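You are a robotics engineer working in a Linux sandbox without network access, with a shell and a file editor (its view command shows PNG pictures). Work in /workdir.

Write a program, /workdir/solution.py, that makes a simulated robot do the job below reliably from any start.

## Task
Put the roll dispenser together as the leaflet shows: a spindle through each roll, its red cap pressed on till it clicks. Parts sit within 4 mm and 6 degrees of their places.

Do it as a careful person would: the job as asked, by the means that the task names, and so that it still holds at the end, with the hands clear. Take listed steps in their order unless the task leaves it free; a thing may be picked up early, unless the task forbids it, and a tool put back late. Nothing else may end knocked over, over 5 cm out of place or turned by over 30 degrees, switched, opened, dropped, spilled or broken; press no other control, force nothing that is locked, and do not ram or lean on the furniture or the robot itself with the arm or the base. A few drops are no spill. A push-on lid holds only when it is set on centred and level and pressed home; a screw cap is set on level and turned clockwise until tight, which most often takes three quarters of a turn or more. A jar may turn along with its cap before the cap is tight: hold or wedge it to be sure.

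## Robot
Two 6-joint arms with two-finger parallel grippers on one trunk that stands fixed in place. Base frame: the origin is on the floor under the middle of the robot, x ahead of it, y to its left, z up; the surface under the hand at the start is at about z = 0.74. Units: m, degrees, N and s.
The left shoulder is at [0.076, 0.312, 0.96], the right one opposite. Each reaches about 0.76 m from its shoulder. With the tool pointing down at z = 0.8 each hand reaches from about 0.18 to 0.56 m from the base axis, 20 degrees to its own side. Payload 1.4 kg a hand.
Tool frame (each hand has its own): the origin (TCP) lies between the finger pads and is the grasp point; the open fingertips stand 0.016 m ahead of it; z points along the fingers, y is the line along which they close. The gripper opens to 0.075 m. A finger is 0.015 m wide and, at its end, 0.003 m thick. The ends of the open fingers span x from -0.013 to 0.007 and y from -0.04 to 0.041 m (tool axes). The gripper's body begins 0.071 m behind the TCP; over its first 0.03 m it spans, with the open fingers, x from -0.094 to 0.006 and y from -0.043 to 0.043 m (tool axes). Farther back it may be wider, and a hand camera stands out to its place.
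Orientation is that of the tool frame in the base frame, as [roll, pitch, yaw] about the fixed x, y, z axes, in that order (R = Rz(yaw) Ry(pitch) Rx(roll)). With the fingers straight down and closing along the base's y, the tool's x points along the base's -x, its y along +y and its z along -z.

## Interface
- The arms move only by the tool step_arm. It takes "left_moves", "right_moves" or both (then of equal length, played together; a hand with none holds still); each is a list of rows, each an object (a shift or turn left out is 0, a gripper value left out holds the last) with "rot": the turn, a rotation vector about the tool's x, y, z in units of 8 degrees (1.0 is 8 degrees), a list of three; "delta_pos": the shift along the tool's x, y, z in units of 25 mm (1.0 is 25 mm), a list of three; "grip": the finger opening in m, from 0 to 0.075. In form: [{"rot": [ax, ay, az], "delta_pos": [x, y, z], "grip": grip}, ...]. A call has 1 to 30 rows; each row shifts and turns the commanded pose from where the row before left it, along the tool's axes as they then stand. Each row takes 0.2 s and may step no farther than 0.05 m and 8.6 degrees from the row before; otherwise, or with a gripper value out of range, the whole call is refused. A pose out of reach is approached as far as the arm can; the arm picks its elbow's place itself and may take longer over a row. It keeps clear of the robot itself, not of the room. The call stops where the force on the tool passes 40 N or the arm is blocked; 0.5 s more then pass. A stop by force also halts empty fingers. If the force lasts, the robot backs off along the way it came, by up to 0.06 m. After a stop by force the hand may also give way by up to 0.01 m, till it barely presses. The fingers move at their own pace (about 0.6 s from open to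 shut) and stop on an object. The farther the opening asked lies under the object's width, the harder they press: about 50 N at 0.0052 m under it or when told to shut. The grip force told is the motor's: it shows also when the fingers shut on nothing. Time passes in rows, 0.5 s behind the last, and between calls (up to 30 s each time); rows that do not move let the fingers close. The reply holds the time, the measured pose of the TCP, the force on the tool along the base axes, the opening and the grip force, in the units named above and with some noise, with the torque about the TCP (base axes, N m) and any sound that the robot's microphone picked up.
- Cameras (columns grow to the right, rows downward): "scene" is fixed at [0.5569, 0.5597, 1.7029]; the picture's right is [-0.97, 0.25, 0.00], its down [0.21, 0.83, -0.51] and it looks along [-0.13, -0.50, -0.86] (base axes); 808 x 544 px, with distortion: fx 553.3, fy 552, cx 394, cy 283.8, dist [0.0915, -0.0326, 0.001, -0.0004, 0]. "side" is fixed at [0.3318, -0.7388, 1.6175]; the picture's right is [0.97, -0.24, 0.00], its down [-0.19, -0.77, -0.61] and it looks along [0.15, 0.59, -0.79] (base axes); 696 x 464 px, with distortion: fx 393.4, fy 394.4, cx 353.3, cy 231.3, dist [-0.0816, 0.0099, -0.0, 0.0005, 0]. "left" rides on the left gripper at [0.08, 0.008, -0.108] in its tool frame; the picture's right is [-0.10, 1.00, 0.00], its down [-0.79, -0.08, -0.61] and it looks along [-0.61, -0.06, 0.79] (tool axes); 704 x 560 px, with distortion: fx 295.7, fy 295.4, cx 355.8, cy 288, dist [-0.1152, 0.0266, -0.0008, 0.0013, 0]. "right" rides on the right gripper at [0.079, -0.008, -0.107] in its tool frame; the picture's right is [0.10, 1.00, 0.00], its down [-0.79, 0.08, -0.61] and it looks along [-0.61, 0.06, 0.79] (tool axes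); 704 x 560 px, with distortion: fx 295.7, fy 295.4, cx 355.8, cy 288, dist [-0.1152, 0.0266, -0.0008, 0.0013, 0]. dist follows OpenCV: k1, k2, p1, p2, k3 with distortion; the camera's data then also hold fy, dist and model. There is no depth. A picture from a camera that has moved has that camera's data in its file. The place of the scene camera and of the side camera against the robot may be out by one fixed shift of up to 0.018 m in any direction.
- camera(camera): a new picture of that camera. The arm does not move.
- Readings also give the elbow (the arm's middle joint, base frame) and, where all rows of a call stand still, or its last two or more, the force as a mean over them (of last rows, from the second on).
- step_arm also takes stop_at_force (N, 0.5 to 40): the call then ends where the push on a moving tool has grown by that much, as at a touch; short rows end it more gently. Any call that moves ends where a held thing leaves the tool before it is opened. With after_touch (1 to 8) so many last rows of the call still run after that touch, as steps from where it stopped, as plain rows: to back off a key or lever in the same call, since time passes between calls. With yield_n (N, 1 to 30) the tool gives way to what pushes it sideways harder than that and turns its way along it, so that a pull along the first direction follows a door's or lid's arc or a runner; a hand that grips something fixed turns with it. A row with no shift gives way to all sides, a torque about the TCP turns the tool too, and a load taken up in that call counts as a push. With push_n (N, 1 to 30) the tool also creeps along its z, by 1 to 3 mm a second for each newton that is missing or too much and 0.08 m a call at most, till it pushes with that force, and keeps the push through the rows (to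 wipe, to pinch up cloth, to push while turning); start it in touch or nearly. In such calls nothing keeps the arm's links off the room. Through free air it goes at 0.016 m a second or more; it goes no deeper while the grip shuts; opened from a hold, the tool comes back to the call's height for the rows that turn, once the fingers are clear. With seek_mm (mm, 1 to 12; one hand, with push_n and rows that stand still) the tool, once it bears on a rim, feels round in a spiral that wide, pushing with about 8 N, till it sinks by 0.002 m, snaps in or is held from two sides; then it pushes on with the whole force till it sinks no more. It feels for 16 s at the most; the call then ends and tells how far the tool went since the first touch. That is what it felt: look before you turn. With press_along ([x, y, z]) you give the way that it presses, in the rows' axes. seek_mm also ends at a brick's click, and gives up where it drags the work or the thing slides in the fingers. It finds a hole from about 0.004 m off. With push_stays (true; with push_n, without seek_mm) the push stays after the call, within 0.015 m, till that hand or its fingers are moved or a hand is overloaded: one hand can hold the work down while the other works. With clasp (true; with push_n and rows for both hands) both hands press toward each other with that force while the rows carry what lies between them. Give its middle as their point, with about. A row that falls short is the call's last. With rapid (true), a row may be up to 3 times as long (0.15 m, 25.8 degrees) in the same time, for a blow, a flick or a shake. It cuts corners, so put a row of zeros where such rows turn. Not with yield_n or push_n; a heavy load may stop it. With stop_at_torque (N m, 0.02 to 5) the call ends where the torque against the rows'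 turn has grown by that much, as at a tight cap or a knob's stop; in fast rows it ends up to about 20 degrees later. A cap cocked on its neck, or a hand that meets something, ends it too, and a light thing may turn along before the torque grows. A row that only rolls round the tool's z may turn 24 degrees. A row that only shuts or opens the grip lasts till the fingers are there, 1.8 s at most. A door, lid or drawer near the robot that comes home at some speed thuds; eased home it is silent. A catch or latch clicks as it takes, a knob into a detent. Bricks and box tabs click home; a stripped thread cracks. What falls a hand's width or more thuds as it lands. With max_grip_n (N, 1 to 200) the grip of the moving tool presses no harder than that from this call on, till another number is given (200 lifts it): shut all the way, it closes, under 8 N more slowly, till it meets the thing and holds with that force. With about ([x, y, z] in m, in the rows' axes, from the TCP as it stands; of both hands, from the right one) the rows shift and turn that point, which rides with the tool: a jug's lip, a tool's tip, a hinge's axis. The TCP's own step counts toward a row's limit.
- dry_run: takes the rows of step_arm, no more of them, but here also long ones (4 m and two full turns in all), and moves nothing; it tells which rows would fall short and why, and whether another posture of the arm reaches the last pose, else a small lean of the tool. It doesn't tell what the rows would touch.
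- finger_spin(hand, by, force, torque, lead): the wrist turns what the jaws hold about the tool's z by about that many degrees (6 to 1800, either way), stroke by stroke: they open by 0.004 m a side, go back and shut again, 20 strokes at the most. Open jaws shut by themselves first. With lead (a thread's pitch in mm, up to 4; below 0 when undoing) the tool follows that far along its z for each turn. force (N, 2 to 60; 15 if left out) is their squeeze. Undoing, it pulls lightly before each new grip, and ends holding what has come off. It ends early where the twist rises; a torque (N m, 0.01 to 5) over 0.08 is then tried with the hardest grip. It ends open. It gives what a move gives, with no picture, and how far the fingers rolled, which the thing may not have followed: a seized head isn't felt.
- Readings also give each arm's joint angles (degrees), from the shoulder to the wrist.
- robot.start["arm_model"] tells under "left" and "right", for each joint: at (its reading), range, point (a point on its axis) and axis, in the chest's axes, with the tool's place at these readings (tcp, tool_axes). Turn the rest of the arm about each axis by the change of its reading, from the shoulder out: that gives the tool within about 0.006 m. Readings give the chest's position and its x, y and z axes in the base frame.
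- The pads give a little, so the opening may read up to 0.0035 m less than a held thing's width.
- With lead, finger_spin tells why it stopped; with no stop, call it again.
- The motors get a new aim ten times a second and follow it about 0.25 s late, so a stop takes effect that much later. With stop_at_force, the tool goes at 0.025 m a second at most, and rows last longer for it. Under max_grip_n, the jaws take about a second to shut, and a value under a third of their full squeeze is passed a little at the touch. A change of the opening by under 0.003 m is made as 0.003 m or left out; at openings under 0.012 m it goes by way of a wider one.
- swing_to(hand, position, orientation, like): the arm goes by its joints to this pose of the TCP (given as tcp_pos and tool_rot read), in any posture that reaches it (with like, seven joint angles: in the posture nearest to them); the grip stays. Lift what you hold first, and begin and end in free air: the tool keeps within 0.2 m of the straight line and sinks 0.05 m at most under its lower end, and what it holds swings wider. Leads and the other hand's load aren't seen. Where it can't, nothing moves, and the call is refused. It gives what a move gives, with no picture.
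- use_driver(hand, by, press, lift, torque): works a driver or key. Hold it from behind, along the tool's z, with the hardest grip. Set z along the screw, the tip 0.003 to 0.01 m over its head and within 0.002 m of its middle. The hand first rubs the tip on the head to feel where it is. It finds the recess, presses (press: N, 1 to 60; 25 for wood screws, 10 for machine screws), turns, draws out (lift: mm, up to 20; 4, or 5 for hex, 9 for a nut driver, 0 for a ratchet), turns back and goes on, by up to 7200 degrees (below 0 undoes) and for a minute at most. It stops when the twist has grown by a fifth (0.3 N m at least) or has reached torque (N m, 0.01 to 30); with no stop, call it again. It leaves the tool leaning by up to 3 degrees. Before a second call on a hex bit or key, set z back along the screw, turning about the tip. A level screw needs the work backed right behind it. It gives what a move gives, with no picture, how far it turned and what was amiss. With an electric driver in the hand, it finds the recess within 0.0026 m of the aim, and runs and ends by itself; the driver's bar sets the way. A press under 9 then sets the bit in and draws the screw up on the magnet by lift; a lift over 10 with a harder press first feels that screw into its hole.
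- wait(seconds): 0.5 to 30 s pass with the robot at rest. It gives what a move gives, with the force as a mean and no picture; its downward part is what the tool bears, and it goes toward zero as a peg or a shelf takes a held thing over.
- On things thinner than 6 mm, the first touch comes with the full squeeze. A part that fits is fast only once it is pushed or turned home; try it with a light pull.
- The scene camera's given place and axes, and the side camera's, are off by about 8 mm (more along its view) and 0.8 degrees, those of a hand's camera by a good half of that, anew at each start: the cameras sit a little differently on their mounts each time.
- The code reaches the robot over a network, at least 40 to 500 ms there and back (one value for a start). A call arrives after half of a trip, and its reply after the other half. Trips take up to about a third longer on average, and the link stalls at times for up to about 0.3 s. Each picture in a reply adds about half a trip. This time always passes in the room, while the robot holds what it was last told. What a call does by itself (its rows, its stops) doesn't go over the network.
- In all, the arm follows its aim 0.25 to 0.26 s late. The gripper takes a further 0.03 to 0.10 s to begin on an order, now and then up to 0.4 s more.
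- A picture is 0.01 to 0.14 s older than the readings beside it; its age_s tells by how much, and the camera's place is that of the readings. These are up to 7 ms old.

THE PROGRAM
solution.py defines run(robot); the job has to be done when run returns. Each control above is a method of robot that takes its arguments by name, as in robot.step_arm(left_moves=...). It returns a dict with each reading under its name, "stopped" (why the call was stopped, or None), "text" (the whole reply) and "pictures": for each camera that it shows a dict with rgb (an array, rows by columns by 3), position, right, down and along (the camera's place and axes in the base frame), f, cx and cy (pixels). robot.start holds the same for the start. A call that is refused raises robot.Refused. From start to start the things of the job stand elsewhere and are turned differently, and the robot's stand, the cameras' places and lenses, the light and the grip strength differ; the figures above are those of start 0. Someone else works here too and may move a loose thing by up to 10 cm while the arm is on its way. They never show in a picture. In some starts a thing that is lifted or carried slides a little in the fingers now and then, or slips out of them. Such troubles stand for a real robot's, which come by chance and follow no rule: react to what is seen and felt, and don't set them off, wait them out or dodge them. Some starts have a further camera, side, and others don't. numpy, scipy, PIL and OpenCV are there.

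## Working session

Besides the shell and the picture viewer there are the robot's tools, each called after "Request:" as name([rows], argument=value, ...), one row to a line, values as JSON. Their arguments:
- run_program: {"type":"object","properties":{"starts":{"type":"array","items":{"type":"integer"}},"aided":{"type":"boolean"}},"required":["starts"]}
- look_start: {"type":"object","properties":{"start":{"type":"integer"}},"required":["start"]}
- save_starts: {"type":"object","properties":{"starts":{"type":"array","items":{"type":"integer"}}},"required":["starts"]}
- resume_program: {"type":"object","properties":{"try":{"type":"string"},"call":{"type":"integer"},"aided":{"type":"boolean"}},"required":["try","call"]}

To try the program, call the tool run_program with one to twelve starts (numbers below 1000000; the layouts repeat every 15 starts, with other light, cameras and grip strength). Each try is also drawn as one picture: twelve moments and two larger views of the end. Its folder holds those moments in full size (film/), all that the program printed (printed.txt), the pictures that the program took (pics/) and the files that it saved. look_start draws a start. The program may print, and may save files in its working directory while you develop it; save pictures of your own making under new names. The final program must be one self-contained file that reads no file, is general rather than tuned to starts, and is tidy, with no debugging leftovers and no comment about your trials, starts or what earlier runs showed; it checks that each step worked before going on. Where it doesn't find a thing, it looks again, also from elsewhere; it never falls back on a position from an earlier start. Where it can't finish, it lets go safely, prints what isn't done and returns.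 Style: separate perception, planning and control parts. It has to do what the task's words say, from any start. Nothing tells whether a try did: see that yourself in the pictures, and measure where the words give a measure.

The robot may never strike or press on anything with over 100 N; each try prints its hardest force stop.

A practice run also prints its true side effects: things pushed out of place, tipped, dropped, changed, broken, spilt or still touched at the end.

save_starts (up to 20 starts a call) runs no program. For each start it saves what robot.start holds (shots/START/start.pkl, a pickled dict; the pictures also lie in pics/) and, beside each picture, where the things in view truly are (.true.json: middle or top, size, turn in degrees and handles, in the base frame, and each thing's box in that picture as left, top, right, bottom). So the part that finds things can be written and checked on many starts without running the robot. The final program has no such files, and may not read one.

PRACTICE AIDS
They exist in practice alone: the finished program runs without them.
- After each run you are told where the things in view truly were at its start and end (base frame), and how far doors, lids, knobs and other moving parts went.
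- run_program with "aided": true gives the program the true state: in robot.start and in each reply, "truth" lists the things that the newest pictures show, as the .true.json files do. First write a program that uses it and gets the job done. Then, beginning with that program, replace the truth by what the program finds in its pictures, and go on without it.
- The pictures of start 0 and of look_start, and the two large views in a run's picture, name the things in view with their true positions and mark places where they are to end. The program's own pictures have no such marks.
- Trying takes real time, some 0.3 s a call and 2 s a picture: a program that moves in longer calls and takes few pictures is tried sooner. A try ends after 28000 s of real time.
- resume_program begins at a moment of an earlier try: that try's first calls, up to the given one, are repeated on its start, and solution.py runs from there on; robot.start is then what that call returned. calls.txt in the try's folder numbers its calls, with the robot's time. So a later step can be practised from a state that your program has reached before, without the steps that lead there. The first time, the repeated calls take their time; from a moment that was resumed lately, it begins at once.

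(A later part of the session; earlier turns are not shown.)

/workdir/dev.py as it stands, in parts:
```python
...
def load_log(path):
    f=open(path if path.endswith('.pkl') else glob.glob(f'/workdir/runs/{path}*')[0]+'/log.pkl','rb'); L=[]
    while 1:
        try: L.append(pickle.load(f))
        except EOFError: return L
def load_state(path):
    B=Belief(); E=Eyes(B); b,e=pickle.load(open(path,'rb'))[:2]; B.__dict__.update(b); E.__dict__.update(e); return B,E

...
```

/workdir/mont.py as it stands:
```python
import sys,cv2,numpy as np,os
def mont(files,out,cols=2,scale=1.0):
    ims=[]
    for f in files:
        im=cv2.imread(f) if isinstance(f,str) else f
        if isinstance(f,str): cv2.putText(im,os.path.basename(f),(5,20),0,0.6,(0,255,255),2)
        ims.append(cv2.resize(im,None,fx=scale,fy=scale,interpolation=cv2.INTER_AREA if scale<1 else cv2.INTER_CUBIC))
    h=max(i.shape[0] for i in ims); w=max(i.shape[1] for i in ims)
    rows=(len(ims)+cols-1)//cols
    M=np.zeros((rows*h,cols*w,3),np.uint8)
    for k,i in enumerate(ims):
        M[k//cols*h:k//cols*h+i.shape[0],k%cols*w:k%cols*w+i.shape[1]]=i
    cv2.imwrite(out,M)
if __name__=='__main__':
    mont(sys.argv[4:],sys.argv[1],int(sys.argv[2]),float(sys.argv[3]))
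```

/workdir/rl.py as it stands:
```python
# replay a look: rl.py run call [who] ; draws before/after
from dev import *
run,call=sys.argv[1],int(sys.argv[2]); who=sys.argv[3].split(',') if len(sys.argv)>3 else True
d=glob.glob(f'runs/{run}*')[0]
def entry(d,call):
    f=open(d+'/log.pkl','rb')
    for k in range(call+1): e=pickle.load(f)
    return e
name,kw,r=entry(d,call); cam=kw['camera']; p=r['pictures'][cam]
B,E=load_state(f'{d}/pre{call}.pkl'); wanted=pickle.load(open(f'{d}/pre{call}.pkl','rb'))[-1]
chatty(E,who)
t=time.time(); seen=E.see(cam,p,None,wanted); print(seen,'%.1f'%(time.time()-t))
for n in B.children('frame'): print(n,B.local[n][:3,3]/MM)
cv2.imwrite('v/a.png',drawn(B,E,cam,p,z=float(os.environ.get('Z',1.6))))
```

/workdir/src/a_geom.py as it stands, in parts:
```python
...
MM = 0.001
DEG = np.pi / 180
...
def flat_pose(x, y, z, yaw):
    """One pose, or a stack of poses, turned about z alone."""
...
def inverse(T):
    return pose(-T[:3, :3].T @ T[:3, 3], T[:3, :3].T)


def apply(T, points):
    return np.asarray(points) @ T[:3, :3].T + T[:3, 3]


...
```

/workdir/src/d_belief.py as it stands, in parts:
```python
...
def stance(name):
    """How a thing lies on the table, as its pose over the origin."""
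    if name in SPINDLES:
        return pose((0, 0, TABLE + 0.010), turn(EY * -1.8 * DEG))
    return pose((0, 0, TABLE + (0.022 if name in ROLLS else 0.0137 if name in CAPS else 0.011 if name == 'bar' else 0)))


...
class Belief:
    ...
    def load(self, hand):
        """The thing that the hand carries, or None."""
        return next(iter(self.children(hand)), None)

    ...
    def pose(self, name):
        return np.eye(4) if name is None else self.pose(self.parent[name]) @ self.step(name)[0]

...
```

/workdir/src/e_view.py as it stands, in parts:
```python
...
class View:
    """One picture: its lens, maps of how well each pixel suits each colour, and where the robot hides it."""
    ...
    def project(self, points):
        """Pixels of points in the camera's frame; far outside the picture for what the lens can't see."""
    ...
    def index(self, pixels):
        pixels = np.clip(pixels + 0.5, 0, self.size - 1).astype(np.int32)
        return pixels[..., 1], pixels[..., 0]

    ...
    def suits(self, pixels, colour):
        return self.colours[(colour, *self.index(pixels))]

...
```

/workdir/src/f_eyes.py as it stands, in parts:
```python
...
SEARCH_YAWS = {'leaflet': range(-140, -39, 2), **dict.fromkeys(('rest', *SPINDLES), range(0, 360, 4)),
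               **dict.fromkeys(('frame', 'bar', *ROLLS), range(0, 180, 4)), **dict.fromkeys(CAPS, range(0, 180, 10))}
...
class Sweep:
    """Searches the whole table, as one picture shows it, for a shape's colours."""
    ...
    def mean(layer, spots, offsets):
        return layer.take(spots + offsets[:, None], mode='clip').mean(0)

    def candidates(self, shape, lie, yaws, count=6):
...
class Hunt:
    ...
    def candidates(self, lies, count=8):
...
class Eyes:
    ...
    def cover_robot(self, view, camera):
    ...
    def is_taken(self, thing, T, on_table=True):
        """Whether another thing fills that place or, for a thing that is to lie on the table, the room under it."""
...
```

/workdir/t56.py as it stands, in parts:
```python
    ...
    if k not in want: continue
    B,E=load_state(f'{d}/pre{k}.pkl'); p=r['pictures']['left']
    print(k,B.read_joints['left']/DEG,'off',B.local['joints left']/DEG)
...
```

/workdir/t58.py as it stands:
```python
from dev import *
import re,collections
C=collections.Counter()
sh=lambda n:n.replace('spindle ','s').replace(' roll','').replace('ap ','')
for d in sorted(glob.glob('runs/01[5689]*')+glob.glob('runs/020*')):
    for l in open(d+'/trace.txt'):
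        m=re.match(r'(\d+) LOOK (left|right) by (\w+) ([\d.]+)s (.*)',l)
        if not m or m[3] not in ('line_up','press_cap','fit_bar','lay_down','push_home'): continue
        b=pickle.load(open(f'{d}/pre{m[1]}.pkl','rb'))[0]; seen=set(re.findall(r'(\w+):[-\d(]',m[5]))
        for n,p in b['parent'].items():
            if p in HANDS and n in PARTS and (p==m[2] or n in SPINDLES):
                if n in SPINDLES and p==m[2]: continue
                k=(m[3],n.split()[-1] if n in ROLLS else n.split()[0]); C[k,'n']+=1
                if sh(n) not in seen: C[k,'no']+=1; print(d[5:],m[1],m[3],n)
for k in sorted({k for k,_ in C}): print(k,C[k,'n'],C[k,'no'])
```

View /workdir/v/m.png

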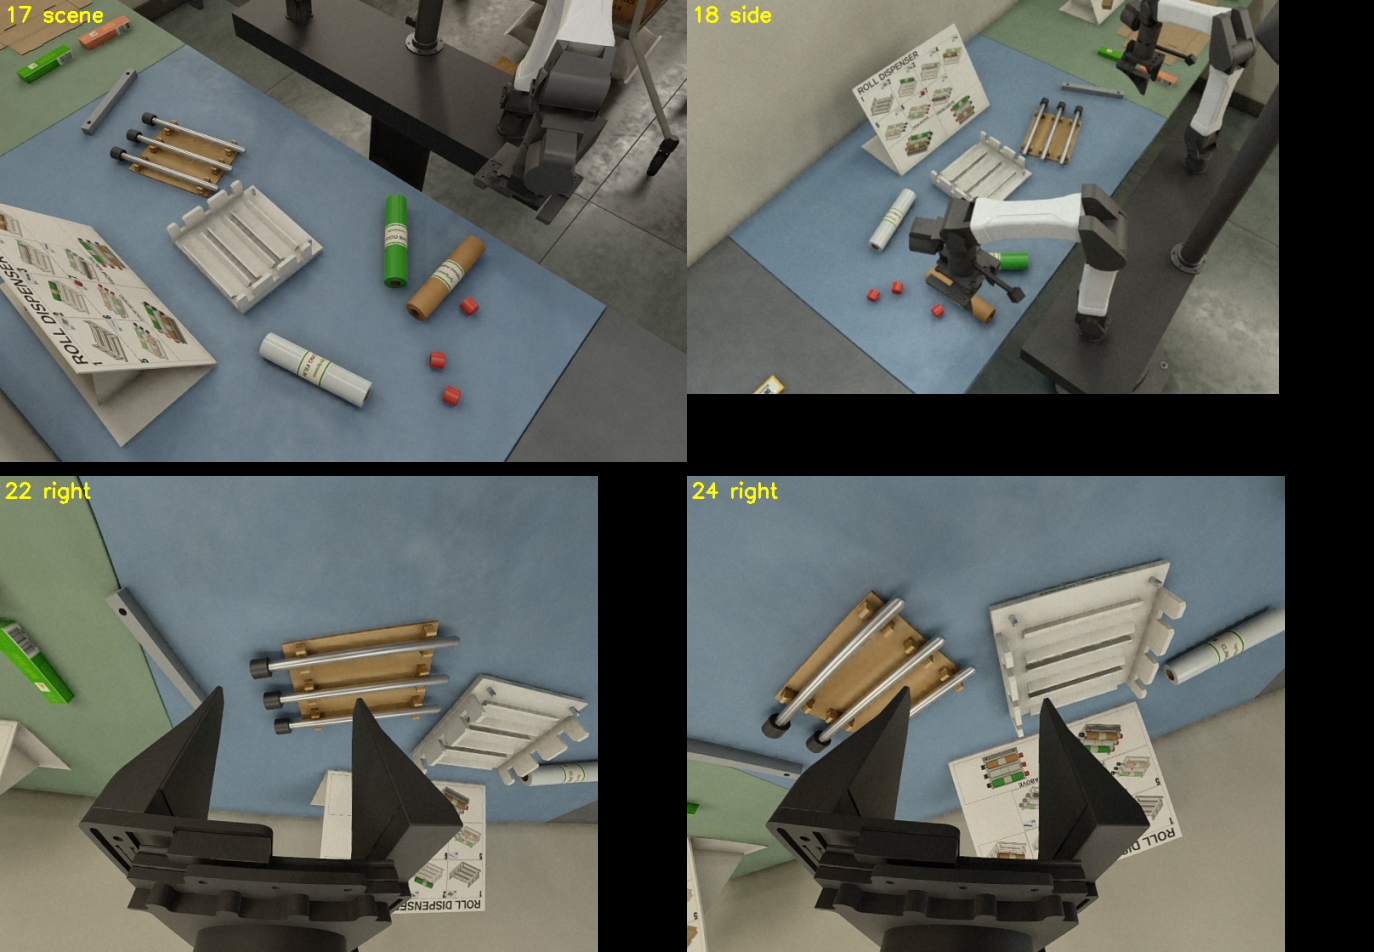

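```bash
cd /workdir; for c in 17 18 22 344; do echo == $c; python3 rl.py 020_start87 $c bar | cut -c1-160 | head -14; done; cat src/e_view.py | sed -n 1,95p
```

```text
== 17
{'white roll', 'spindle 1', 'frame', 'brown roll', 'rest', 'cap 2', 'cap 3', 'leaflet', 'spindle 2', 'green roll', 'cap 1', 'spindle 3'} 1.5
== 18
{'brown roll', 'spindle 1', 'spindle 2', 'cap 2', 'spindle 3', 'leaflet', 'frame', 'cap 3', 'rest', 'cap 1', 'white roll'} 1.6
== 22
{'spindle 2', 'spindle 1', 'rest', 'frame', 'spindle 3', 'leaflet', 'white roll'} 1.1
== 344
    bar scene sd9.2 234 m0.99 c0.79 e229 sh1.00 surp 0.7 [ 483.04 -533.33  751.09] 23
{'white roll', 'frame', 'green roll', 'rest', 'cap 3', 'leaflet', 'spindle 1', 'spindle 2', 'brown roll', 'spindle 3', 'cap 2', 'bar', 'cap 1'} 1.6
green roll [-0.09 75.45 35.43]
white roll [-1.22 15.4  35.53]
brown roll [  0.39 -43.67  35.64]
spindle 1 [  4.64 -43.3   35.97]
spindle 2 [ 4.71 16.19 36.94]
spindle 3 [ 4.89 75.42 35.7 ]
cap 1 [-126.7   -43.83   35.53]
cap 2 [-126.96   75.32   35.25]
cap 3 [-126.51   16.07   35.39]
# ======================================================================================
# Perception: fitting a shape to a picture
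# ======================================================================================
# A fitted pose with its weights and what is left of its error; how many edge points were sought, the parts of them
# that matched and that have the right colour, the evidence in all, the part of the shape in view, and the match at
# the edges that run across its length.
Sighting = namedtuple('Sighting', 'pose weights rest count matched coloured evidence share ends')


class View:
    """One picture: its lens, maps of how well each pixel suits each colour, and where the robot hides it."""

    def __init__(self, picture, table_tone=None):
        self.focus = np.array([picture['f'], picture.get('fy', picture['f'])])
        self.centre = np.array([picture['cx'], picture['cy']])
        self.distortion = np.r_[picture.get('dist', []), np.zeros(5)][:5]
        rgb = cv2.GaussianBlur(picture['rgb'].astype(np.float32), (0, 0), 0.7)
        self.size = np.array(rgb.shape[1::-1])
        self.red = rgb[..., 0]
        self.contrast = rgb - 0.6 * rgb.mean(2, keepdims=True)
        red, green, blue = np.log(cv2.GaussianBlur(rgb, (0, 0), 0.7) + 4).transpose(2, 0, 1)
        tones = np.dstack([red - blue, red + blue - 2 * green, (red + green + blue) / 3])
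        self.table_tone = self.find_table(tones, table_tone)
        warm, pink, light = (tones - self.table_tone.astype(np.float32)).transpose(2, 0, 1)
        plain = ramp(warm, 0.05, 0.16) * ramp(warm, 0.75, 0.5) * ramp(np.abs(pink), 0.45, 0.25)
        self.colours = np.array([
            plain * ramp(light, -0.3, 0.1),
            plain * ramp(light, -0.9, -0.5),
            plain,
            ramp(light, -0.35, -0.7) * ramp(np.abs(pink), 0.5, 0.3) * ramp(warm, 0.9, 0.6) * ramp(warm, 0, 0.1),
            ramp(pink, 0.25, 0.55) * ramp(warm, 0.4, 0.7),
            ramp(pink, -0.5, -0.9) * ramp(warm + pink, 0.1, -0.3),
            ramp(warm, 0.5, 0.75) * ramp(pink, 0.35, 0.15) * ramp(warm + pink, 0.2, 0.45),
            ramp(warm, 0.16, 0.08) * ramp(np.abs(pink), 0.16, 0.08) * ramp(light, -0.8, -0.5)])
        self.open = np.pad(np.ones(self.size[::-1] - 8, np.uint8), 4)

    @staticmethod
    def find_table(tones, guess):
        """The table is the bluest large surface."""
        tones = tones[::4, ::4].reshape(-1, 3)
        tones = tones[tones[:, 2] > 3.7]
        tone = np.median(tones[tones[:, 0] <= np.percentile(tones[:, 0], 12)], 0) if guess is None else guess
        for _ in range(3):
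            near = norm(tones[:, :2] - tone[:2], axis=1) < 0.07
            if near.mean() > 0.04:
                tone = np.median(tones[near], 0)
        return tone

    def project(self, points):
        """Pixels of points in the camera's frame; far outside the picture for what the lens can't see."""
        flat = points[..., :2] / np.maximum(points[..., 2:], 1e-3)
        x, y = flat[..., :1], flat[..., 1:]
        k1, k2, p1, p2, k3 = self.distortion
        r2 = np.minimum(x * x + y * y, 3.0)
        bent = flat * (1 + r2 * (k1 + r2 * (k2 + r2 * k3)) + 2 * (p1 * y + p2 * x)) + r2 * (p2, p1)
        return bent * self.focus + self.centre

    def cover(self, points, margin=3):
        """Marks the convex hull of the points as hidden."""
        points = points[points[:, 2] > 0.02]
        if len(points) > 2:
            hull = cv2.convexHull(np.clip(self.project(points), -3000, 3000).astype(np.int32))
            cv2.fillConvexPoly(self.open, hull, 0)
            cv2.polylines(self.open, [hull], True, 0, 2 * margin + 1)

    def index(self, pixels):
        pixels = np.clip(pixels + 0.5, 0, self.size - 1).astype(np.int32)
        return pixels[..., 1], pixels[..., 0]

    def shows(self, pixels):
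        return self.open[self.index(pixels)] > 0

    def suits(self, pixels, colour):
        return self.colours[(colour, *self.index(pixels))]

    def redness(self, pixels):
        return self.red[self.index(pixels)] + 1

    def sample(self, pixels):
        pixels = pixels.astype(np.float32)
        return cv2.remap(self.contrast, pixels, None, cv2.INTER_LINEAR, borderMode=cv2.BORDER_REPLICATE)


class Fitter:
    """Finds the pose, in the camera's frame, that lays a shape's edges on those of a picture."""

    def __init__(self, view, shape, others=()):
        self.view, self.shape, self.others = view, shape, others
        self.random, self.whole = np.random.default_rng(0), 1

    def in_plain_view(self, points):
        plain = self.view.shows(self.view.project(points))
        for shape, other in self.others:
            back = inverse(other)
            plain &= ~shape.hides(apply(back, points), back[:3, 3], 2 * MM)
```

```bash
cd /workdir; grep -n "def bar_shape" -A16 src/c_shape.py; grep -n "PALE\b" src/c_shape.py | head -3; cat > t59.py <<'E'
from dev import *
d='runs/020_start87'
f=open(d+'/log.pkl','rb'); ims=[]
for k in range(345):
    name,kw,r=pickle.load(f)
    if k not in (17,18,22,344): continue
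    cam=kw['camera']; B,E=load_state(f'{d}/pre{k}.pkl'); p=r['pictures'][cam]
    v=View(p,E.table_tone[cam]); E.cover_robot(v,'camera '+cam)
    T=flat_pose(0.4835,-0.535,0,23*DEG)@stance('bar')
    col=B.shapes['bar'].patches[0][1]
    rgb=cv2.GaussianBlur(p['rgb'].astype(np.float32),(0,0),1); red,green,blue=np.log(rgb+4).transpose(2,0,1)
    tones=np.dstack([red - blue, red + blue - 2 * green, (red + green + blue) / 3])-v.table_tone
    u=v.project(apply(inverse(B.pose('camera '+cam))@T,B.shapes['bar'].patches[0][0]))
    print(k,cam,'colour',col,'tone',v.table_tone,'bar',np.median(tones[v.index(u)],0),'suits',v.suits(u,col).round(1))
    c=u.mean(0).astype(int); sl=np.s_[max(c[1]-80,0):c[1]+80,max(c[0]-80,0):c[0]+80]
    ims+=[np.ascontiguousarray(p['rgb'][:,:,::-1][sl]),np.dstack([(v.colours[col][sl]*255).astype(np.uint8)]*3)]
mont(ims,'v/m.png',4,2.0)
E
python3 t59.py
```

```text
218:def bar_shape():
219-    shape = Shape(4.0).hull(lattice((-110, 110), (-10, 10), (-11, 11)), GREY)
220-    for x, side in itertools.product((-0.09, 0.09), (1, -1)):
221-        hole = pose((x, 0, 0), turn(EY * side * np.pi / 2))
222-        shape.turned([(11, 6, GREY), (11, 5, GREY), (6, 5, GREY)], hole).corners.pop()
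223-    return shape.patch(range(-105, 106, 30), (-5, 5), [0], GREY).done()
224-
225-
226-@functools.lru_cache(maxsize=None)
227-def rest_shape(loaded=False):
228-    """Origin under the board's middle; the spindles lie along x, in three pairs of V blocks."""
229-    shape = Shape(4.0).hull(lattice((-100, 100), (-80, 80), (0, 5)), BROWN)
230-    for x, y, side in itertools.product((-80, 80), (-60, 0, 60), (1, -1)):
231-        section = [(2, 5), (2, 15), (12, 24), (16, 22), (16, 5)]
232-        shape.bulk([(x + dx, y + side * dy, z) for dx in (-6, 6) for dy, z in section])
233-    shape.patch(range(-90, 91, 45), (-75, -30, 30, 75), [5], BROWN)
234-    if loaded:
4:PALE, GREY, STEEL, DARK, RED, GREEN, BROWN, BLUE = range(8)
187:    shape.patch((-107, 0, 107), range(-60, 101, 32), [12], PALE)
188:    return shape.patch(range(-99, 100, 33), [-95], [12], PALE).done()
17 scene colour 1 tone [-0.21 -0.05  4.82] bar [ 0.21 -0.   -0.41] suits [1. 1. 1. 1. 1. 1. 1. 1. 1. 1. 1. 1. 1. 1. 1. 1.]
18 side colour 1 tone [-0.25 -0.08  4.87] bar [ 0.23 -0.   -0.26] suits [1.  0.8 1.  1.  1.  1.  1.  1.  1.  1.  1.  1.  1.  0.9 1.  1. ]
22 right colour 1 tone [-0.19 -0.08  4.81] bar [ 0.28 -0.   -0.37] suits [1.  0.6 1.  1.  1.  1.  1.  1.  1.  1.  1.  1.  1.  1.  0.  0. ]
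344 scene colour 1 tone [-0.21 -0.05  4.84] bar [ 0.21  0.   -0.36] suits [1.  1.  1.  1.  1.  1.  1.  1.  1.  1.  1.  1.  1.  1.  0.9 0.9]
```

View /workdir/v/m.png

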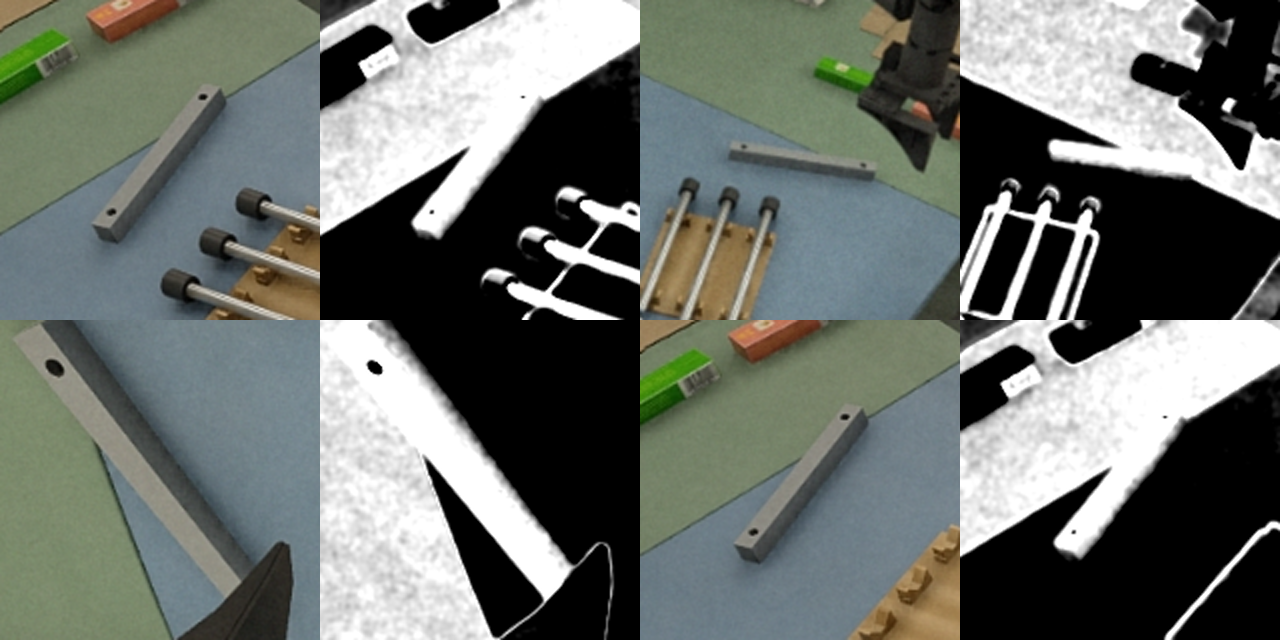

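```bash
cd /workdir; cat > t60.py <<'E'
from dev import *
d='runs/020_start87'
f=open(d+'/log.pkl','rb'); ims=[]
for k in range(30):
    name,kw,r=pickle.load(f)
    if k not in (17,18,22): continue
    cam=kw['camera']; B,E=load_state(f'{d}/pre{k}.pkl'); p=r['pictures'][cam]
    v=View(p,E.table_tone[cam]); E.cover_robot(v,'camera '+cam)
    S=Sweep(v,B.pose('camera '+cam)); t=time.time()
    C=S.candidates(B.shapes['bar'],stance('bar'),np.array(SEARCH_YAWS['bar'])*DEG,30)
    print(k,'%.2fs'%(time.time()-t),[((T[:2,3]/MM).round().astype(int).tolist(),E.is_taken('bar',T)) for T in C])
    rgb=cv2.GaussianBlur(p['rgb'].astype(np.float32),(0,0),1); red,green,blue=np.log(rgb+4).transpose(2,0,1)
    tones=np.dstack([red - blue, red + blue - 2 * green, (red + green + blue) / 3])-v.table_tone
    u=v.project(apply(inverse(B.pose('camera '+cam)),np.array([[.5,-.62,.74],[.45,-.6,.74]]))); print(tones[v.index(u)])
E
python3 t60.py; ls shots | tr '\n' ' '; grep -ln "shots" t*.py | tr '\n' ' '
```

```text
17 0.24s [([436, -332], True), ([496, -316], True), ([424, -288], True), ([552, -284], True), ([488, -284], True), ([544, -256], True), ([480, -260], True), ([580, 124], True), ([476, 32], True), ([672, 292], True), ([484, -532], False), ([556, -128], False), ([540, -608], False), ([220, -52], False), ([224, 316], False), ([872, 100], True), ([864, 36], True), ([848, -164], True), ([472, -4], True), ([512, -612], False), ([844, -212], True), ([520, -424], False), ([780, 56], True), ([500, -128], False), ([552, -80], True), ([868, 64], True), ([864, 0], True), ([512, -664], False), ([852, -120], True), ([584, 96], True)]
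[[ 0.32 -0.26 -0.01]
 [ 0.33 -0.26 -0.03]]
18 0.24s [([436, -284], True), ([492, -260], True), ([700, 292], True), ([448, -328], True), ([560, -252], True), ([508, -316], True), ([676, 284], True), ([568, -292], True), ([488, -528], False), ([500, -288], True), ([308, -72], False), ([536, -612], False), ([860, 96], True), ([776, 48], True), ([760, -176], True), ([860, 68], True), ([736, -572], False), ([784, -92], True), ([560, -124], False), ([856, -576], False), ([560, -76], True), ([700, -572], False), ([824, -312], False), ([656, -32], True), ([796, -572], False), ([828, -576], False), ([884, -576], False), ([812, 60], True), ([564, 20], True), ([764, -60], True)]
[[ 0.33 -0.26 -0.03]
 [ 0.33 -0.23 -0.04]]
22 0.22s [([452, -316], True), ([440, -276], True), ([512, -292], True), ([572, -276], True), ([504, -264], True), ([496, -240], True), ([564, -248], True), ([556, -220], True), ([480, 28], True), ([736, 316], False), ([744, 292], False), ([648, 212], False), ([628, 136], True), ([520, 140], True), ([652, 128], False), ([660, -12], True), ([720, 204], False), ([896, 588], False), ([480, -180], True), ([496, -432], False), ([716, 168], False), ([516, -616], False), ([728, 264], False), ([584, 124], True), ([768, 196], False), ([604, -48], True), ([604, 96], True), ([664, 100], True), ([564, -68], True), ([504, -80], True)]
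[[ 0.33 -0.26  0.04]
 [ 0.34 -0.26  0.02]]
0 1 10 11 12 13 14 2 3 4 5 6 7 8 9 
```

```bash
cd /workdir; python3 t58.py | grep -v "start80" | head -30; sed -n '/^  37[5-9] /,/^  395 /p' runs/020_start81/trace.txt | cut -c1-200; grep -n "stopped\|TROUBLE" runs/020_start89/trace.txt | cut -c1-250
```

```text
015_start42 154 line_up spindle 3
015_start44 235 line_up spindle 3
015_start55 282 lay_down cap 1
015_start55 333 lay_down cap 2
015_start55 380 lay_down bar
016_start45 25 lay_down green roll
016_start45 77 line_up green roll
016_start52 67 line_up green roll
018_start68 327 line_up bar
019_start72 37 line_up green roll
020_start81 382 line_up bar
020_start85 91 line_up brown roll
020_start85 270 line_up spindle 3
020_start85 356 lay_down cap 1
020_start85 407 lay_down cap 2
020_start87 195 line_up spindle 3
('fit_bar', 'bar') 37 0
('lay_down', 'bar') 8 1
('lay_down', 'cap') 23 10
('lay_down', 'roll') 23 1
('line_up', 'bar') 21 2
('line_up', 'roll') 79 4
('line_up', 'spindle') 152 4
('press_cap', 'cap') 95 34
('push_home', 'spindle') 3 0
  375 t607 close_in>settle>line R n1 at[ 661 -199  762] F[-1 -1  2] w35.7 lead[ 0  1 -3  2  0 -1] push0   
  376 t608 close_in>settle>line R n1 at[ 658 -198  758] F[ 6  0 -1] w35.8 lead[ 0  0 -1  0  0  0] push0   
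  377 t609 close_in>settle>line R n1 at[ 664 -198  766] F[-6  0  0] w35.8 lead[ 0  1 -2  2  0  0] push0   
  378 t610 take>close_in>grip R n1 at[ 667 -197  771] F[ 0 -1  2] w19.5 lead[ 0  1 -2  2  0  0] push0   
  379 t611 fetch>lift>line R n5 at[ 644 -226  813] F[-2 -1 -2] w19.3 lead[ 0  0 -2  1  1  0] push0   
  380 t615 park>retire>travel L n14 at[270 421 969] F[-1 -1  0] w41.5 lead[-2  0  0  0  2  2] push0   
  381 t619 line_up>go>travel R n17 at[277 185 835] F[-2 -2 -1] w19.3 lead[ 0  0 -2  0  0  0] push0 on frame [ 89.8 -92.8  75. ] [-90.1 -95.6  75.6]  
382 LOOK right by line_up 2.2s frame:24,2,1/0 green:25,2,0/0 white:24,1,0/-1 brown:24,3,0/0
  383 t622 settle_load>settle>line R n1 at[282 187 832] F[ 0 -2  0] w19.3 lead[ 0  1 -2  1  0  0] push0 on frame [ 89.8 -87.9  72.9] [-90.2 -87.6  72.9]  
  384 t623 settle_load>settle>line R n1 at[281 188 833] F[-1 -1 -1] w19.3 lead[ 0  0 -2  1  0  0] push0 on frame [ 89.5 -88.1  73.1] [-90.5 -87.7  73.1]  
  385 t624 settle_load>settle>line R n1 at[280 187 832] F[ 2  2 -1] w19.3 lead[ 0  0 -2  1  0  0] push0 on frame [ 90.1 -89.4  72.6] [-89.9 -89.3  72.2]  
  386 t626 method>fit_bar>line R n4 at[276 184 805] F[-3 -4 -1] w19.3 lead[ 0  0 -2  1  0  0] push0 on frame [ 92.1 -93.8  46.1] [-87.9 -94.4  45. ]  
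387 LOOK right by fit_bar 1.7s frame:23,3,1/0 green:24,3,0/0 white:24,2,0/-1 brown:24,3,0/0 bar:25,3,1/0 s1:24,5,1/0
  388 t628 method>fit_bar>line R n1 at[280 186 804] F[-2 -5 -1] w19.2 lead[ 0  0 -2  1  0 -1] push0 on frame [ 89. -88.  44.] [-91.  -89.7  43.3]  
  389 t629 settle_load>settle>line R n1 at[281 186 804] F[ 2  2 -1] w19.2 lead[ 0  0 -1  1  0 -1] push0 on frame [ 89.1 -88.1  44.1] [-90.9 -88.6  43.7]  
  390 t630 settle_load>settle>line R n1 at[281 185 804] F[3 4 0] w19.2 lead[ 0  0 -1  0  0 -1] push0 on frame [ 90.  -88.6  44.2] [-90.  -88.3  43.9]  
  391 t631 settle_load>settle>line R n1 at[281 185 805] F[ 1  3 -1] w19.2 lead[ 0 -1  0  0  0 -1] push0 on frame [ 90.1 -88.8  44.5] [-89.9 -88.7  44.1]  
  392 t632 method>fit_bar>line R n4 at[280 186 798] F[-1 -1  7] w19.1 lead[ 0  1 -2  1  0  0] push0 on frame [ 88.7 -89.2  36.7] [-91.3 -88.4  39.3]  
  393 t634 fit_bar>feel_for>line R n6 at[280 186 796] F[-2 -3  4] w19.1 lead[ 0  1 -2  1  0 -1] push0 on frame [ 88.8 -88.7  35.3] [-91.1 -88.5  38.1]  
  394 t636 fit_bar>feel_for>line R n9 at[280 186 796] F[-1 -5  4] w19.1 lead[ 0  1 -2  1  0  0] push0 on frame [ 88.6 -89.1  34.7] [-91.3 -88.5  37.5]  
  395 t638 method>fit_bar>line R n2 at[278 187 803] F[-1  1 -3] w19.1 lead[ 0  0 -2  2  0  0] push0 on frame [ 87.9 -89.9  42. ] [-92.1 -90.8  43.5]  
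456:TROUBLE Trouble('a move was stopped in row 4 (right hand): the force on the tool passed its limit at 42 N (the readings are from after the stop); the commanded pose is now the measured one') ['attempt', 'method', 'fit_bar', 'line']
```

```bash
cd /workdir; sed -n '/^==== fit_bar/,$p' runs/020_start89/trace.txt | cut -c1-200 | head -75; sed -n '/^  395 /,$p' runs/020_start81/trace.txt | cut -c1-200 | head -30
```

```text
==== fit_bar() after call 385 t652
  386 t659 approach>go>travel R n13 at[ 465 -735  811] F[-3  5  1] w35.7 lead[ 0 -1  0 -1  0 -1] push0   
387 LOOK right by approach 0.5s rest:12,-2,0/0 bar:13,-2,-1/0
  388 t661 approach>go>travel R n1 at[ 470 -741  818] F[ 0  0 -1] w35.7 lead[ 0 -1  1 -1  0  0] push0   
389 LOOK right by approach 0.6s rest:12,-2,0/0 bar:13,-2,-1/0
  390 t663 take>close_in>line R n3 at[ 487 -750  798] F[-4  5  1] w35.7 lead[0 0 0 0 0 0] push0   
  391 t664 close_in>settle>line R n1 at[ 486 -747  792] F[-4  6  1] w35.7 lead[0 0 0 0 0 0] push0   
  392 t665 take>close_in>line R n3 at[ 497 -750  765] F[-2  3  1] w35.7 lead[0 0 1 0 0 0] push0   
  393 t666 take>close_in>grip R n1 at[ 497 -751  766] F[-2  3  2] w19.5 lead[0 0 1 0 0 0] push0   
  394 t668 shift>lift>line R n5 at[ 495 -749  820] F[ 3 -3 -1] w19.5 lead[ 0 -1  0  0  0  1] push0   
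  395 t672 lay_down>go>travel R n13 at[ 284 -582  818] F[-2  3  0] w19.5 lead[0 0 0 0 0 1] push0   
396 LOOK right by lay_down 0.4s rest:11,-2,0/0 bar:10,-4,-3/0
  397 t674 shift>lay_down>line R n3 at[ 281 -582  777] F[-2  2  0] w19.5 lead[0 0 0 1 0 1] push0   
  398 t675 shift>lay_down>line R n2 at[ 279 -581  764] F[0 1 0] w19.5 lead[0 0 0 0 0 1] push0   
  399 t676 lay_down>let_go>grip R n1 at[ 279 -580  763] F[1 0 0] w36.3 lead[0 0 0 1 0 1] push0   
  400 t678 let_go>back_off>line R n5 at[ 281 -599  821] F[ 0  1 -1] w36.3 lead[ 0 -1  0  1  0  1] push0   
401 LOOK right by lay_down 0.5s rest:11,-2,0/0 bar:10,-2,0/0
  402 t681 approach>go>travel R n7 at[ 281 -513  822] F[ 1 -1  1] w36.3 lead[ 0 -1  0  0  0  1] push0   
403 LOOK right by approach 0.5s rest:11,-2,0/0 bar:10,-3,0/0
  404 t683 take>close_in>line R n3 at[ 282 -524  792] F[2 0 0] w36.3 lead[-1  0  0  0  0  1] push0   
  405 t685 take>close_in>line R n3 at[ 278 -535  762] F[-1  2  0] w36.3 lead[-1 -1  0  0  1  1] push0   
  406 t686 take>close_in>grip R n1 at[ 280 -535  762] F[-1  1  1] w19.2 lead[-1 -1  0  0  0  1] push0   
  407 t688 fetch>lift>line R n5 at[ 278 -534  820] F[ 0  0 -3] w19.2 lead[-1 -1  0  0  0  1] push0   
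  408 t691 park>retire>travel L n13 at[272 416 953] F[-2 -1 -2] w41.8 lead[-1  0 -3  4  3  1] push0   
  410 t700 line_up>go>travel R n31 at[ 266 -190  827] F[-1 -1 -1] w19.2 lead[ 0 -1  1  1  0  1] push0 on frame [-86.8 -83.7  73.9] [ 93.2 -84.9  73. ]  
411 LOOK right by line_up 1.8s frame:11,1,3/0 green:10,3,1/1 white:10,2,2/1 brown:10,1,1/0 bar:9,5,1/1
  412 t703 settle_load>settle>line R n1 at[ 264 -192  828] F[1 2 0] w19.2 lead[ 1 -2  1  1  0  0] push0 on frame [-89.3 -87.1  74.4] [ 90.7 -86.9  73.7]  
  413 t704 settle_load>settle>line R n1 at[ 262 -191  828] F[ 2  0 -1] w19.2 lead[ 1 -2  1  1  0  0] push0 on frame [-90.7 -90.   73.9] [ 89.3 -88.3  73.7]  
  414 t705 method>fit_bar>line R n3 at[ 267 -192  801] F[-1  1  1] w19.2 lead[ 0 -2  1  0  0  0] push0 on frame [-88.5 -84.1  46.7] [ 91.5 -85.   47.1]  
415 LOOK right by fit_bar 1.5s frame:11,0,3/0 green:10,2,1/0 white:10,1,2/1 brown:10,1,1/0 bar:9,4,1/0
  416 t708 method>fit_bar>line R n2 at[ 264 -193  797] F[ 3  1 -1] w19.2 lead[ 0 -2  1  0  1  0] push0 on frame [-87.4 -87.   42.9] [ 92.6 -88.5  44.4]  
  417 t709 settle_load>settle>line R n1 at[ 262 -192  798] F[ 2 -1  0] w19.2 lead[ 0 -2  1  1  1  0] push0 on frame [-89.4 -89.1  44.4] [ 90.6 -89.2  44.8]  
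  418 t710 settle_load>settle>line R n1 at[ 262 -191  798] F[-1  0 -1] w19.2 lead[ 0 -2  1  1  0  0] push0 on frame [-90.3 -89.   45. ] [ 89.7 -89.3  44.4]  
  420 t714 method>fit_bar>line R n4 at[ 259 -193  794] F[ 1  0 -1] w19.2 lead[0 0 0 0 0 0] push0 on frame [-89.8 -92.4  41.4] [ 90.2 -92.8  41.3]  
TROUBLE Trouble('a move was stopped in row 4 (right hand): the force on the tool passed its limit at 42 N (the readings are from after the stop); the commanded pose is now the measured one') ['attempt
  421 t715 attempt>empty_hand>exert L n1 at[273 416 953] F[0 0 0] w41.8 lead[0 0 0 0 0 0] push0   
  422 t716 attempt>empty_hand>exert R n1 at[ 259 -193  794] F[ 1  0 -2] w19.2 lead[0 0 0 0 0 0] push0 on frame [-89.8 -92.4  41.4] [ 90.2 -92.8  41.3]  
  423 t721 lay_down>go>travel R n19 at[391  88 813] F[-3 -4 -1] w19.2 lead[ 0  1 -1  0  0  0] push0 on frame [-180.2  219.1   58.6] [-240.3   49.5   59.4]  
424 LOOK right by lay_down 1.1s frame:11,1,3/0 green:10,2,2/0 bar:13,1,2/0 c1:11,0,0/0 c2:11,0,0/-1
  425 t724 empty_hand>lay_down>line R n3 at[393  90 774] F[-2 -4  0] w19.2 lead[ 0  0  0  0  0 -1] push0 on frame [-180.4  221.9   19.6] [-241.    52.4   19.8]  
  426 t725 empty_hand>lay_down>line R n2 at[392  91 763] F[-2 -5  4] w19.2 lead[ 0  1  0  0  0 -1] push0 on frame [-181.3  220.9    8.7] [-241.9   51.4    8.8]  
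  427 t726 lay_down>let_go>grip R n1 at[392  90 760] F[-2 -1  0] w36.0 lead[ 0  1  0  0  0 -1] push0   
  428 t728 let_go>back_off>line R n5 at[371  92 821] F[3 4 0] w36.0 lead[0 0 0 0 0 0] push0   
429 LOOK right by lay_down 1.4s frame:11,1,2/0 green:10,3,1/0 bar:10,2,0/0 c1:11,0,-1/0 c2:11,0,0/-1
  430 t734 park>retire>travel R n16 at[ 272 -420  970] F[1 0 0] w36.0 lead[0 0 0 0 1 0] push0   
431 LOOK scene by take_stock 1.0s frame:10,0,2/0 rest:11,-1,1/0 brown:10,1,1/0 bar:9,1,0/0 s1:9,0,0/0 s2:12,3,1/0 s3:11,2,2/179
432 LOOK side by take_stock 1.8s frame:10,1,1/0 rest:12,-1,0/0 green:10,3,0/1 white:9,2,0/1 brown:10,2,0/0 bar:10,3,0/0 s1:10,1,0/0 s2:11,3,1/0 s3:11,3,2/179 c1:10,0,-1/0 c2:10,0,-1/0 c3:9,0,-1/0
==== fit_bar() after call 432 t734
  433 t740 approach>go>travel L n11 at[372  92 825] F[-1  0  0] w35.7 lead[0 0 0 0 0 1] push0   
434 LOOK left by approach 1.3s frame:10,1,1/0 green:10,2,0/1 white:9,3,0/1 bar:9,2,0/0 c1:10,0,-1/0 c2:10,1,-1/0
  435 t743 take>close_in>line L n3 at[385  90 790] F[-2  2  1] w35.7 lead[ 0  0  0 -1  0  0] push0   
  436 t744 take>close_in>line L n3 at[394  90 763] F[ 2 -1  0] w35.7 lead[0 0 0 0 0 0] push0   
  437 t746 take>close_in>grip L n1 at[395  90 763] F[-1  1  0] w19.2 lead[0 0 0 0 0 0] push0   
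  438 t747 fetch>lift>line L n5 at[395  91 821] F[ 0 -1 -2] w19.2 lead[0 0 0 0 0 0] push0 on frame [-181.6  219.8   67.2] [-241.3   50.    67. ]  
  439 t750 line_up>go>travel L n10 at[ 258 -181  829] F[-2  5  0] w19.2 lead[ 0  0 -1  0  0  0] push0 on frame [ 89.2 -88.4  76.3] [-90.8 -89.   75.9]  
440 LOOK left by line_up 1.3s frame:10,1,1/0 rest:12,-1,0/0 green:10,2,0/1 white:9,2,0/1 brown:10,1,0/0 bar:9,1,0/0
  441 t753 settle_load>settle>line L n1 at[ 258 -181  828] F[-1  3  0] w19.2 lead[0 0 0 0 0 0] push0 on frame [ 90.  -88.5  74.8] [-90.  -88.5  74.1]  
  442 t754 method>fit_bar>line L n3 at[ 258 -180  804] F[ 0 -1  0] w19.2 lead[0 0 0 0 0 0] push0 on frame [ 88.8 -88.1  50.7] [-91.2 -88.1  51. ]  
443 LOOK left by fit_bar 1.6s frame:10,1,1/0 rest:12,-1,0/0 green:10,2,0/1 white:9,2,0/1 brown:10,1,0/0 bar:10,1,-1/0
  444 t757 method>fit_bar>line L n1 at[ 258 -181  799] F[1 0 0] w19.2 lead[0 0 0 0 0 0] push0 on frame [ 89.5 -89.3  45.5] [-90.5 -88.5  45.4]  
  445 t758 method>fit_bar>line L n4 at[ 258 -181  782] F[0 2 0] w19.2 lead[ 0  0 -1  0  0  0] push0 on frame [ 89.4 -89.   28.6] [-90.6 -89.   28.4]  
  446 t760 method>fit_bar>line L n2 at[ 258 -181  777] F[-2  4  2] w19.2 lead[0 1 0 0 0 0] push0 on frame [ 89.5 -88.9  24.1] [-90.5 -89.3  24. ]  
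447 LOOK left by fit_bar 1.4s frame:10,1,1/0 green:10,2,0/1 white:9,1,0/1 brown:10,0,0/0 bar:10,0,-1/0
  448 t763 fit_bar>let_go>grip L n1 at[ 258 -182  777] F[ 0 -1  0] w26.4 lead[0 0 0 0 0 0] push0   
  449 t764 let_go>back_off>line L n5 at[ 253 -164  837] F[ 2 -4  0] w26.4 lead[0 0 0 0 0 0] push0   
450 LOOK left by confirm 1.6s frame:10,1,1/0 rest:12,-1,0/0 green:10,1,0/1 white:9,1,1/1 brown:10,0,0/0 bar:10,1,0/0
==== inspect() after call 450 t764
  451 t771 park>retire>travel L n19 at[273 420 970] F[2 2 2] w26.4 lead[0 0 0 0 0 0] push0   
  452 t774 look_at>go>travel R n14 at[ 335 -309  877] F[1 0 1] w75.0 lead[ 0  0  0 -1  0 -1] push0   
453 LOOK right by look_at 1.8s frame:10,1,1/0 rest:11,-1,0/0 green:10,2,0/1 white:9,1,1/1 brown:10,1,1/0 bar:9,1,0/0 s1:9,2,0/0 s2:11,3,1/0 s3:10,3,2/179 c3:9,1,0/0
  454 t780 park>retire>travel R n14 at[ 271 -420  971] F[ 2 -1  1] w75.0 lead[0 0 0 0 0 0] push0   
455 LOOK scene by look_from_afar 1.4s frame:10,1,1/0 rest:11,-1,0/0 bar:9,1,1/0
456 LOOK side by look_from_afar 1.6s frame:10,1,1/0 rest:12,-1,0/0 green:10,2,0/1 white:9,2,1/1 brown:10,1,1/0 bar:9,1,0/0 s1:9,2,0/0 s2:11,3,1/0 s3:10,3,2/179 c1:10,0,-1/0 c2:9,1,0/0 c3:9,1,0/0
  457 t784 attempt>empty_hand>exert L n1 at[272 420 970] F[1 0 1] w26.4 lead[0 0 0 0 0 0] push0   
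  458 t785 attempt>empty_hand>exert R n1 at[ 270 -420  971] F[1 0 0] w75.0 lead[0 0 0 0 0 0] push0   
  395 t638 method>fit_bar>line R n2 at[278 187 803] F[-1  1 -3] w19.1 lead[ 0  0 -2  2  0  0] push0 on frame [ 87.9 -89.9  42. ] [-92.1 -90.8  43.5]  
396 LOOK right by fit_bar 1.6s frame:23,3,1/0 green:24,3,0/0 white:23,2,1/-1 brown:23,4,0/0 bar:23,4,-1/-1
  397 t641 method>fit_bar>line R n5 at[279 179 805] F[2 4 0] w19.1 lead[ 0  0 -1  0  1  0] push0 on frame [ 94.  -92.4  46.1] [-85.9 -91.6  40.6]  
  398 t642 settle_load>settle>line R n1 at[280 182 805] F[ 0  0 -1] w19.1 lead[ 0  0 -1  0  1  0] push0 on frame [ 90.4 -90.1  44. ] [-89.6 -90.1  44.1]  
  399 t643 settle_load>settle>line R n1 at[281 184 807] F[-1 -2 -1] w19.1 lead[ 0  0 -1  0  0  0] push0 on frame [ 89.  -88.5  45.4] [-91.  -88.3  46.1]  
  400 t644 settle_load>settle>line R n1 at[282 183 807] F[1 3 0] w19.1 lead[ 0  0 -1  0  0  0] push0 on frame [ 89.8 -88.1  45.3] [-90.2 -88.2  45.9]  
  401 t645 method>fit_bar>line R n4 at[280 185 794] F[ 0  1 -1] w19.1 lead[ 0  0 -1  1  0  0] push0 on frame [ 87.7 -88.4  32.4] [-92.3 -89.6  34. ]  
  402 t646 method>fit_bar>line R n3 at[281 184 783] F[ 0 -1  3] w19.1 lead[ 0  1 -2  1  0  0] push0 on frame [ 88.1 -88.3  21.9] [-91.9 -89.1  23.5]  
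403 LOOK right by fit_bar 1.8s frame:24,3,1/0 green:24,3,0/0 white:23,2,0/-1 brown:23,3,0/0 bar:23,3,0/0
  404 t649 fit_bar>let_go>grip R n1 at[281 184 783] F[0 0 1] w26.0 lead[ 0  1 -2  1  0  0] push0   
  405 t651 let_go>back_off>line R n5 at[287 148 831] F[ 2  4 -1] w26.0 lead[ 0  0 -2  2  1  1] push0   
406 LOOK right by confirm 2.0s frame:24,3,1/0 green:24,3,0/0 white:24,2,1/-1 brown:23,3,0/0 bar:23,3,0/-1
==== adjust('green roll', 0) after call 406 t651
  407 t658 park>retire>travel R n18 at[ 272 -421  968] F[ 2 -1  0] w26.0 lead[0 0 0 1 0 0] push0   
  408 t662 approach>go>travel L n15 at[427 265 853] F[-2  0  1] w52.6 lead[ 0  0  0 -1  0  1] push0   
409 LOOK left by approach 1.8s frame:24,2,1/0 green:25,2,0/0 white:24,2,0/-1 brown:24,3,0/-1 bar:23,2,0/-1 c2:26,2,0/0
  410 t665 take>close_in>line L n3 at[431 264 815] F[2 0 0] w52.6 lead[0 0 0 0 0 0] push0   
  411 t666 take>close_in>line L n3 at[431 264 784] F[-1  0  1] w52.6 lead[ 0  0  0 -1  0  0] push0   
  412 t668 take>close_in>grip L n1 at[430 264 783] F[0 0 0] w43.7 lead[0 0 0 0 0 0] push0   
  413 t668 method>adjust>line L n1 at[431 261 783] F[-2  1  0] w43.7 lead[0 0 0 0 0 0] push0 on frame [-90.3  76.9  35.6] [89.7 76.9 35.7]  
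  414 t669 leave>let_go>grip L n1 at[432 262 783] F[-1  0  0] w53.7 lead[0 0 0 0 0 0] push0   
  415 t671 let_go>back_off>line L n5 at[431 261 847] F[-1  1 -1] w53.7 lead[ 0  0 -1  0  0  0] push0   
416 LOOK left by confirm 1.7s frame:24,2,1/0 green:24,2,0/0 white:24,2,0/-1 brown:24,3,0/-1 bar:23,2,0/-1 c2:26,2,0/0
==== inspect() after call 416 t671
  417 t675 look_at>go>travel L n6 at[374 290 856] F[1 1 0] w74.7 lead[0 0 0 0 0 0] push0   
418 LOOK left by look_at 1.5s frame:23,2,1/0 green:25,2,0/0 white:24,2,0/-1 brown:24,3,0/-1 bar:23,2,0/-1 s1:24,3,1/-1 s2:24,2,0/0
  419 t681 park>retire>travel L n16 at[270 420 971] F[2 0 2] w74.7 lead[0 0 0 0 0 0] push0   
420 LOOK scene by look_from_afar 1.2s frame:24,3,1/0 rest:21,0,0/-1 green:25,3,0/0 white:24,3,0/-1 brown:24,3,1/-1 bar:23,3,0/-1 s1:24,4,1/-1 s2:24,3,1/0 s3:24,3,1/0 c1:25,4,1/0 c2:25,3,0/0 c3:25,3,0/
421 LOOK side by look_from_afar 1.7s frame:23,3,1/0 rest:21,0,0/-1 green:25,3,0/0 white:24,2,1/-1 brown:24,3,1/-1 bar:23,4,0/-1 s1:24,4,1/-1 s2:23,4,1/0 s3:23,3,1/0 c1:25,4,1/0 c2:25,3,0/0 c3:25,3,0/0
  422 t685 attempt>empty_hand>exert L n1 at[270 420 971] F[ 0  0 -2] w74.7 lead[0 0 0 0 0 0] push0   
```

```bash
cd /workdir; python3 - <<'E'
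import os
for i,(r,c) in enumerate([('016_start45',77),('016_start52',67),('018_start68',327),('019_start72',37),('020_start81',382),('020_start85',356)]):
    os.system(f'Z=1 python3 rl.py {r} {c} "green roll,bar,cap 1" | grep " sd" | cut -c1-120; cp v/a.png v/a{i}.png; echo')
from mont import mont
mont([f'v/a{i}.png' for i in range(6)],'v/m.png',3,0.75)
E
```

```text
    green roll left sd2.4 171 m0.52 c0.43 e35 sh0.68 surp 3.5 [468.15  41.05 838.36] 94
    bar left sd3.6 110 m0.49 c0.42 e20 sh0.51 surp 11.5 [ 511.72 -535.02  755.67] 171
    green roll left sd2.4 172 m0.56 c0.46 e46 sh0.69 surp 3.5 [464.85  43.19 836.16] 94
    bar left sd2.1 106 m0.44 c0.46 e11 sh0.50 surp 7.7 [ 510.12 -533.84  750.37] 171
    green roll left sd9.0 182 m0.67 c0.41 e85 sh0.71 surp 6.8 [464.55  42.38 838.32] 94
    bar left sd11.4 113 m0.58 c0.51 e36 sh0.52 surp 43.3 [ 509.86 -551.47  751.81] 166

    green roll left sd2.6 140 m0.75 c0.45 e83 sh0.83 surp 3.1 [496.59 129.59 825.98] 108
    bar left sd3.7 65 m0.82 c0.62 e46 sh0.31 surp 6.8 [ 426.41 -444.61  752.18] 176
    bar left sd1.8 65 m0.82 c0.62 e46 sh0.31 surp 9.0 [ 426.88 -444.01  750.32] 176
    green roll left sd2.5 140 m0.74 c0.44 e81 sh0.83 surp 3.5 [496.74 130.9  826.92] 109
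    green roll left sd10.1 106 m0.40 c0.39 e0 sh0.89 surp 33.2 [495.92 130.81 819.31] 108

    green roll right sd2.5 129 m0.95 c0.61 e119 sh0.42 surp 1.0 [420.03 297.38 775.18] -78
    bar right sd2.5 91 m0.89 c1.00 e68 sh0.66 surp 0.8 [258.96 259.54 820.11] 102
    green roll right sd1.0 129 m0.95 c0.61 e119 sh0.42 surp 3.0 [419.91 297.2  775.18] -78
    bar right sd2.5 91 m0.89 c1.00 e68 sh0.66 surp 1.0 [259.3  259.9  819.98] 102
    cap 1 right sd1.3 None   
    bar right sd9.8 87 m0.54 c1.00 e20 sh0.64 surp 5.0 [260.2  258.12 824.85] 102
    cap 1 right sd10.5 None   

    green roll left sd2.6 214 m0.76 c0.53 e127 sh0.73 surp 0.3 [529.41 113.11 831.3 ] -70
    green roll left sd2.5 215 m0.76 c0.54 e127 sh0.73 surp 0.3 [531.17 113.24 830.86] -70
    green roll left sd9.3 239 m0.60 c0.50 e79 sh0.80 surp 12.8 [530.89 110.95 827.64] -71

    green roll right sd2.8 132 m0.95 c0.69 e122 sh0.42 surp 4.8 [430.04 265.61 775.51] -73
    bar right sd2.5 105 m0.80 c1.00 e66 sh0.70 surp 5.5 [266.36 213.87 814.68] 108
    green roll right sd1.0 139 m0.95 c0.67 e128 sh0.44 surp 3.6 [431.05 264.19 775.81] -74
    bar right sd2.5 105 m0.80 c1.00 e66 sh0.70 surp 5.5 [267.91 213.59 814.72] 108
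    cap 1 right sd1.3 None   
    bar right sd9.9 108 m0.61 c0.99 e37 sh0.70 surp 10.9 [268.11 214.5  817.58] 108
    cap 1 right sd10.5 None   

    green roll left sd2.4 137 m0.98 c0.68 e131 sh0.47 surp 6.0 [429.93 343.59 777.11] -90
    green roll left sd2.4 137 m0.98 c0.68 e131 sh0.47 surp 6.0 [429.93 343.59 777.11] -90
    cap 1 left sd2.3 17 m0.88 c0.65 e14 sh0.55 surp 1.3 [547.52 362.95 800.68] -91
    cap 1 left sd8.9 18 m1.00 c1.00 e18 sh0.55 surp 0.9 [547.62 363.16 800.55] -91
```

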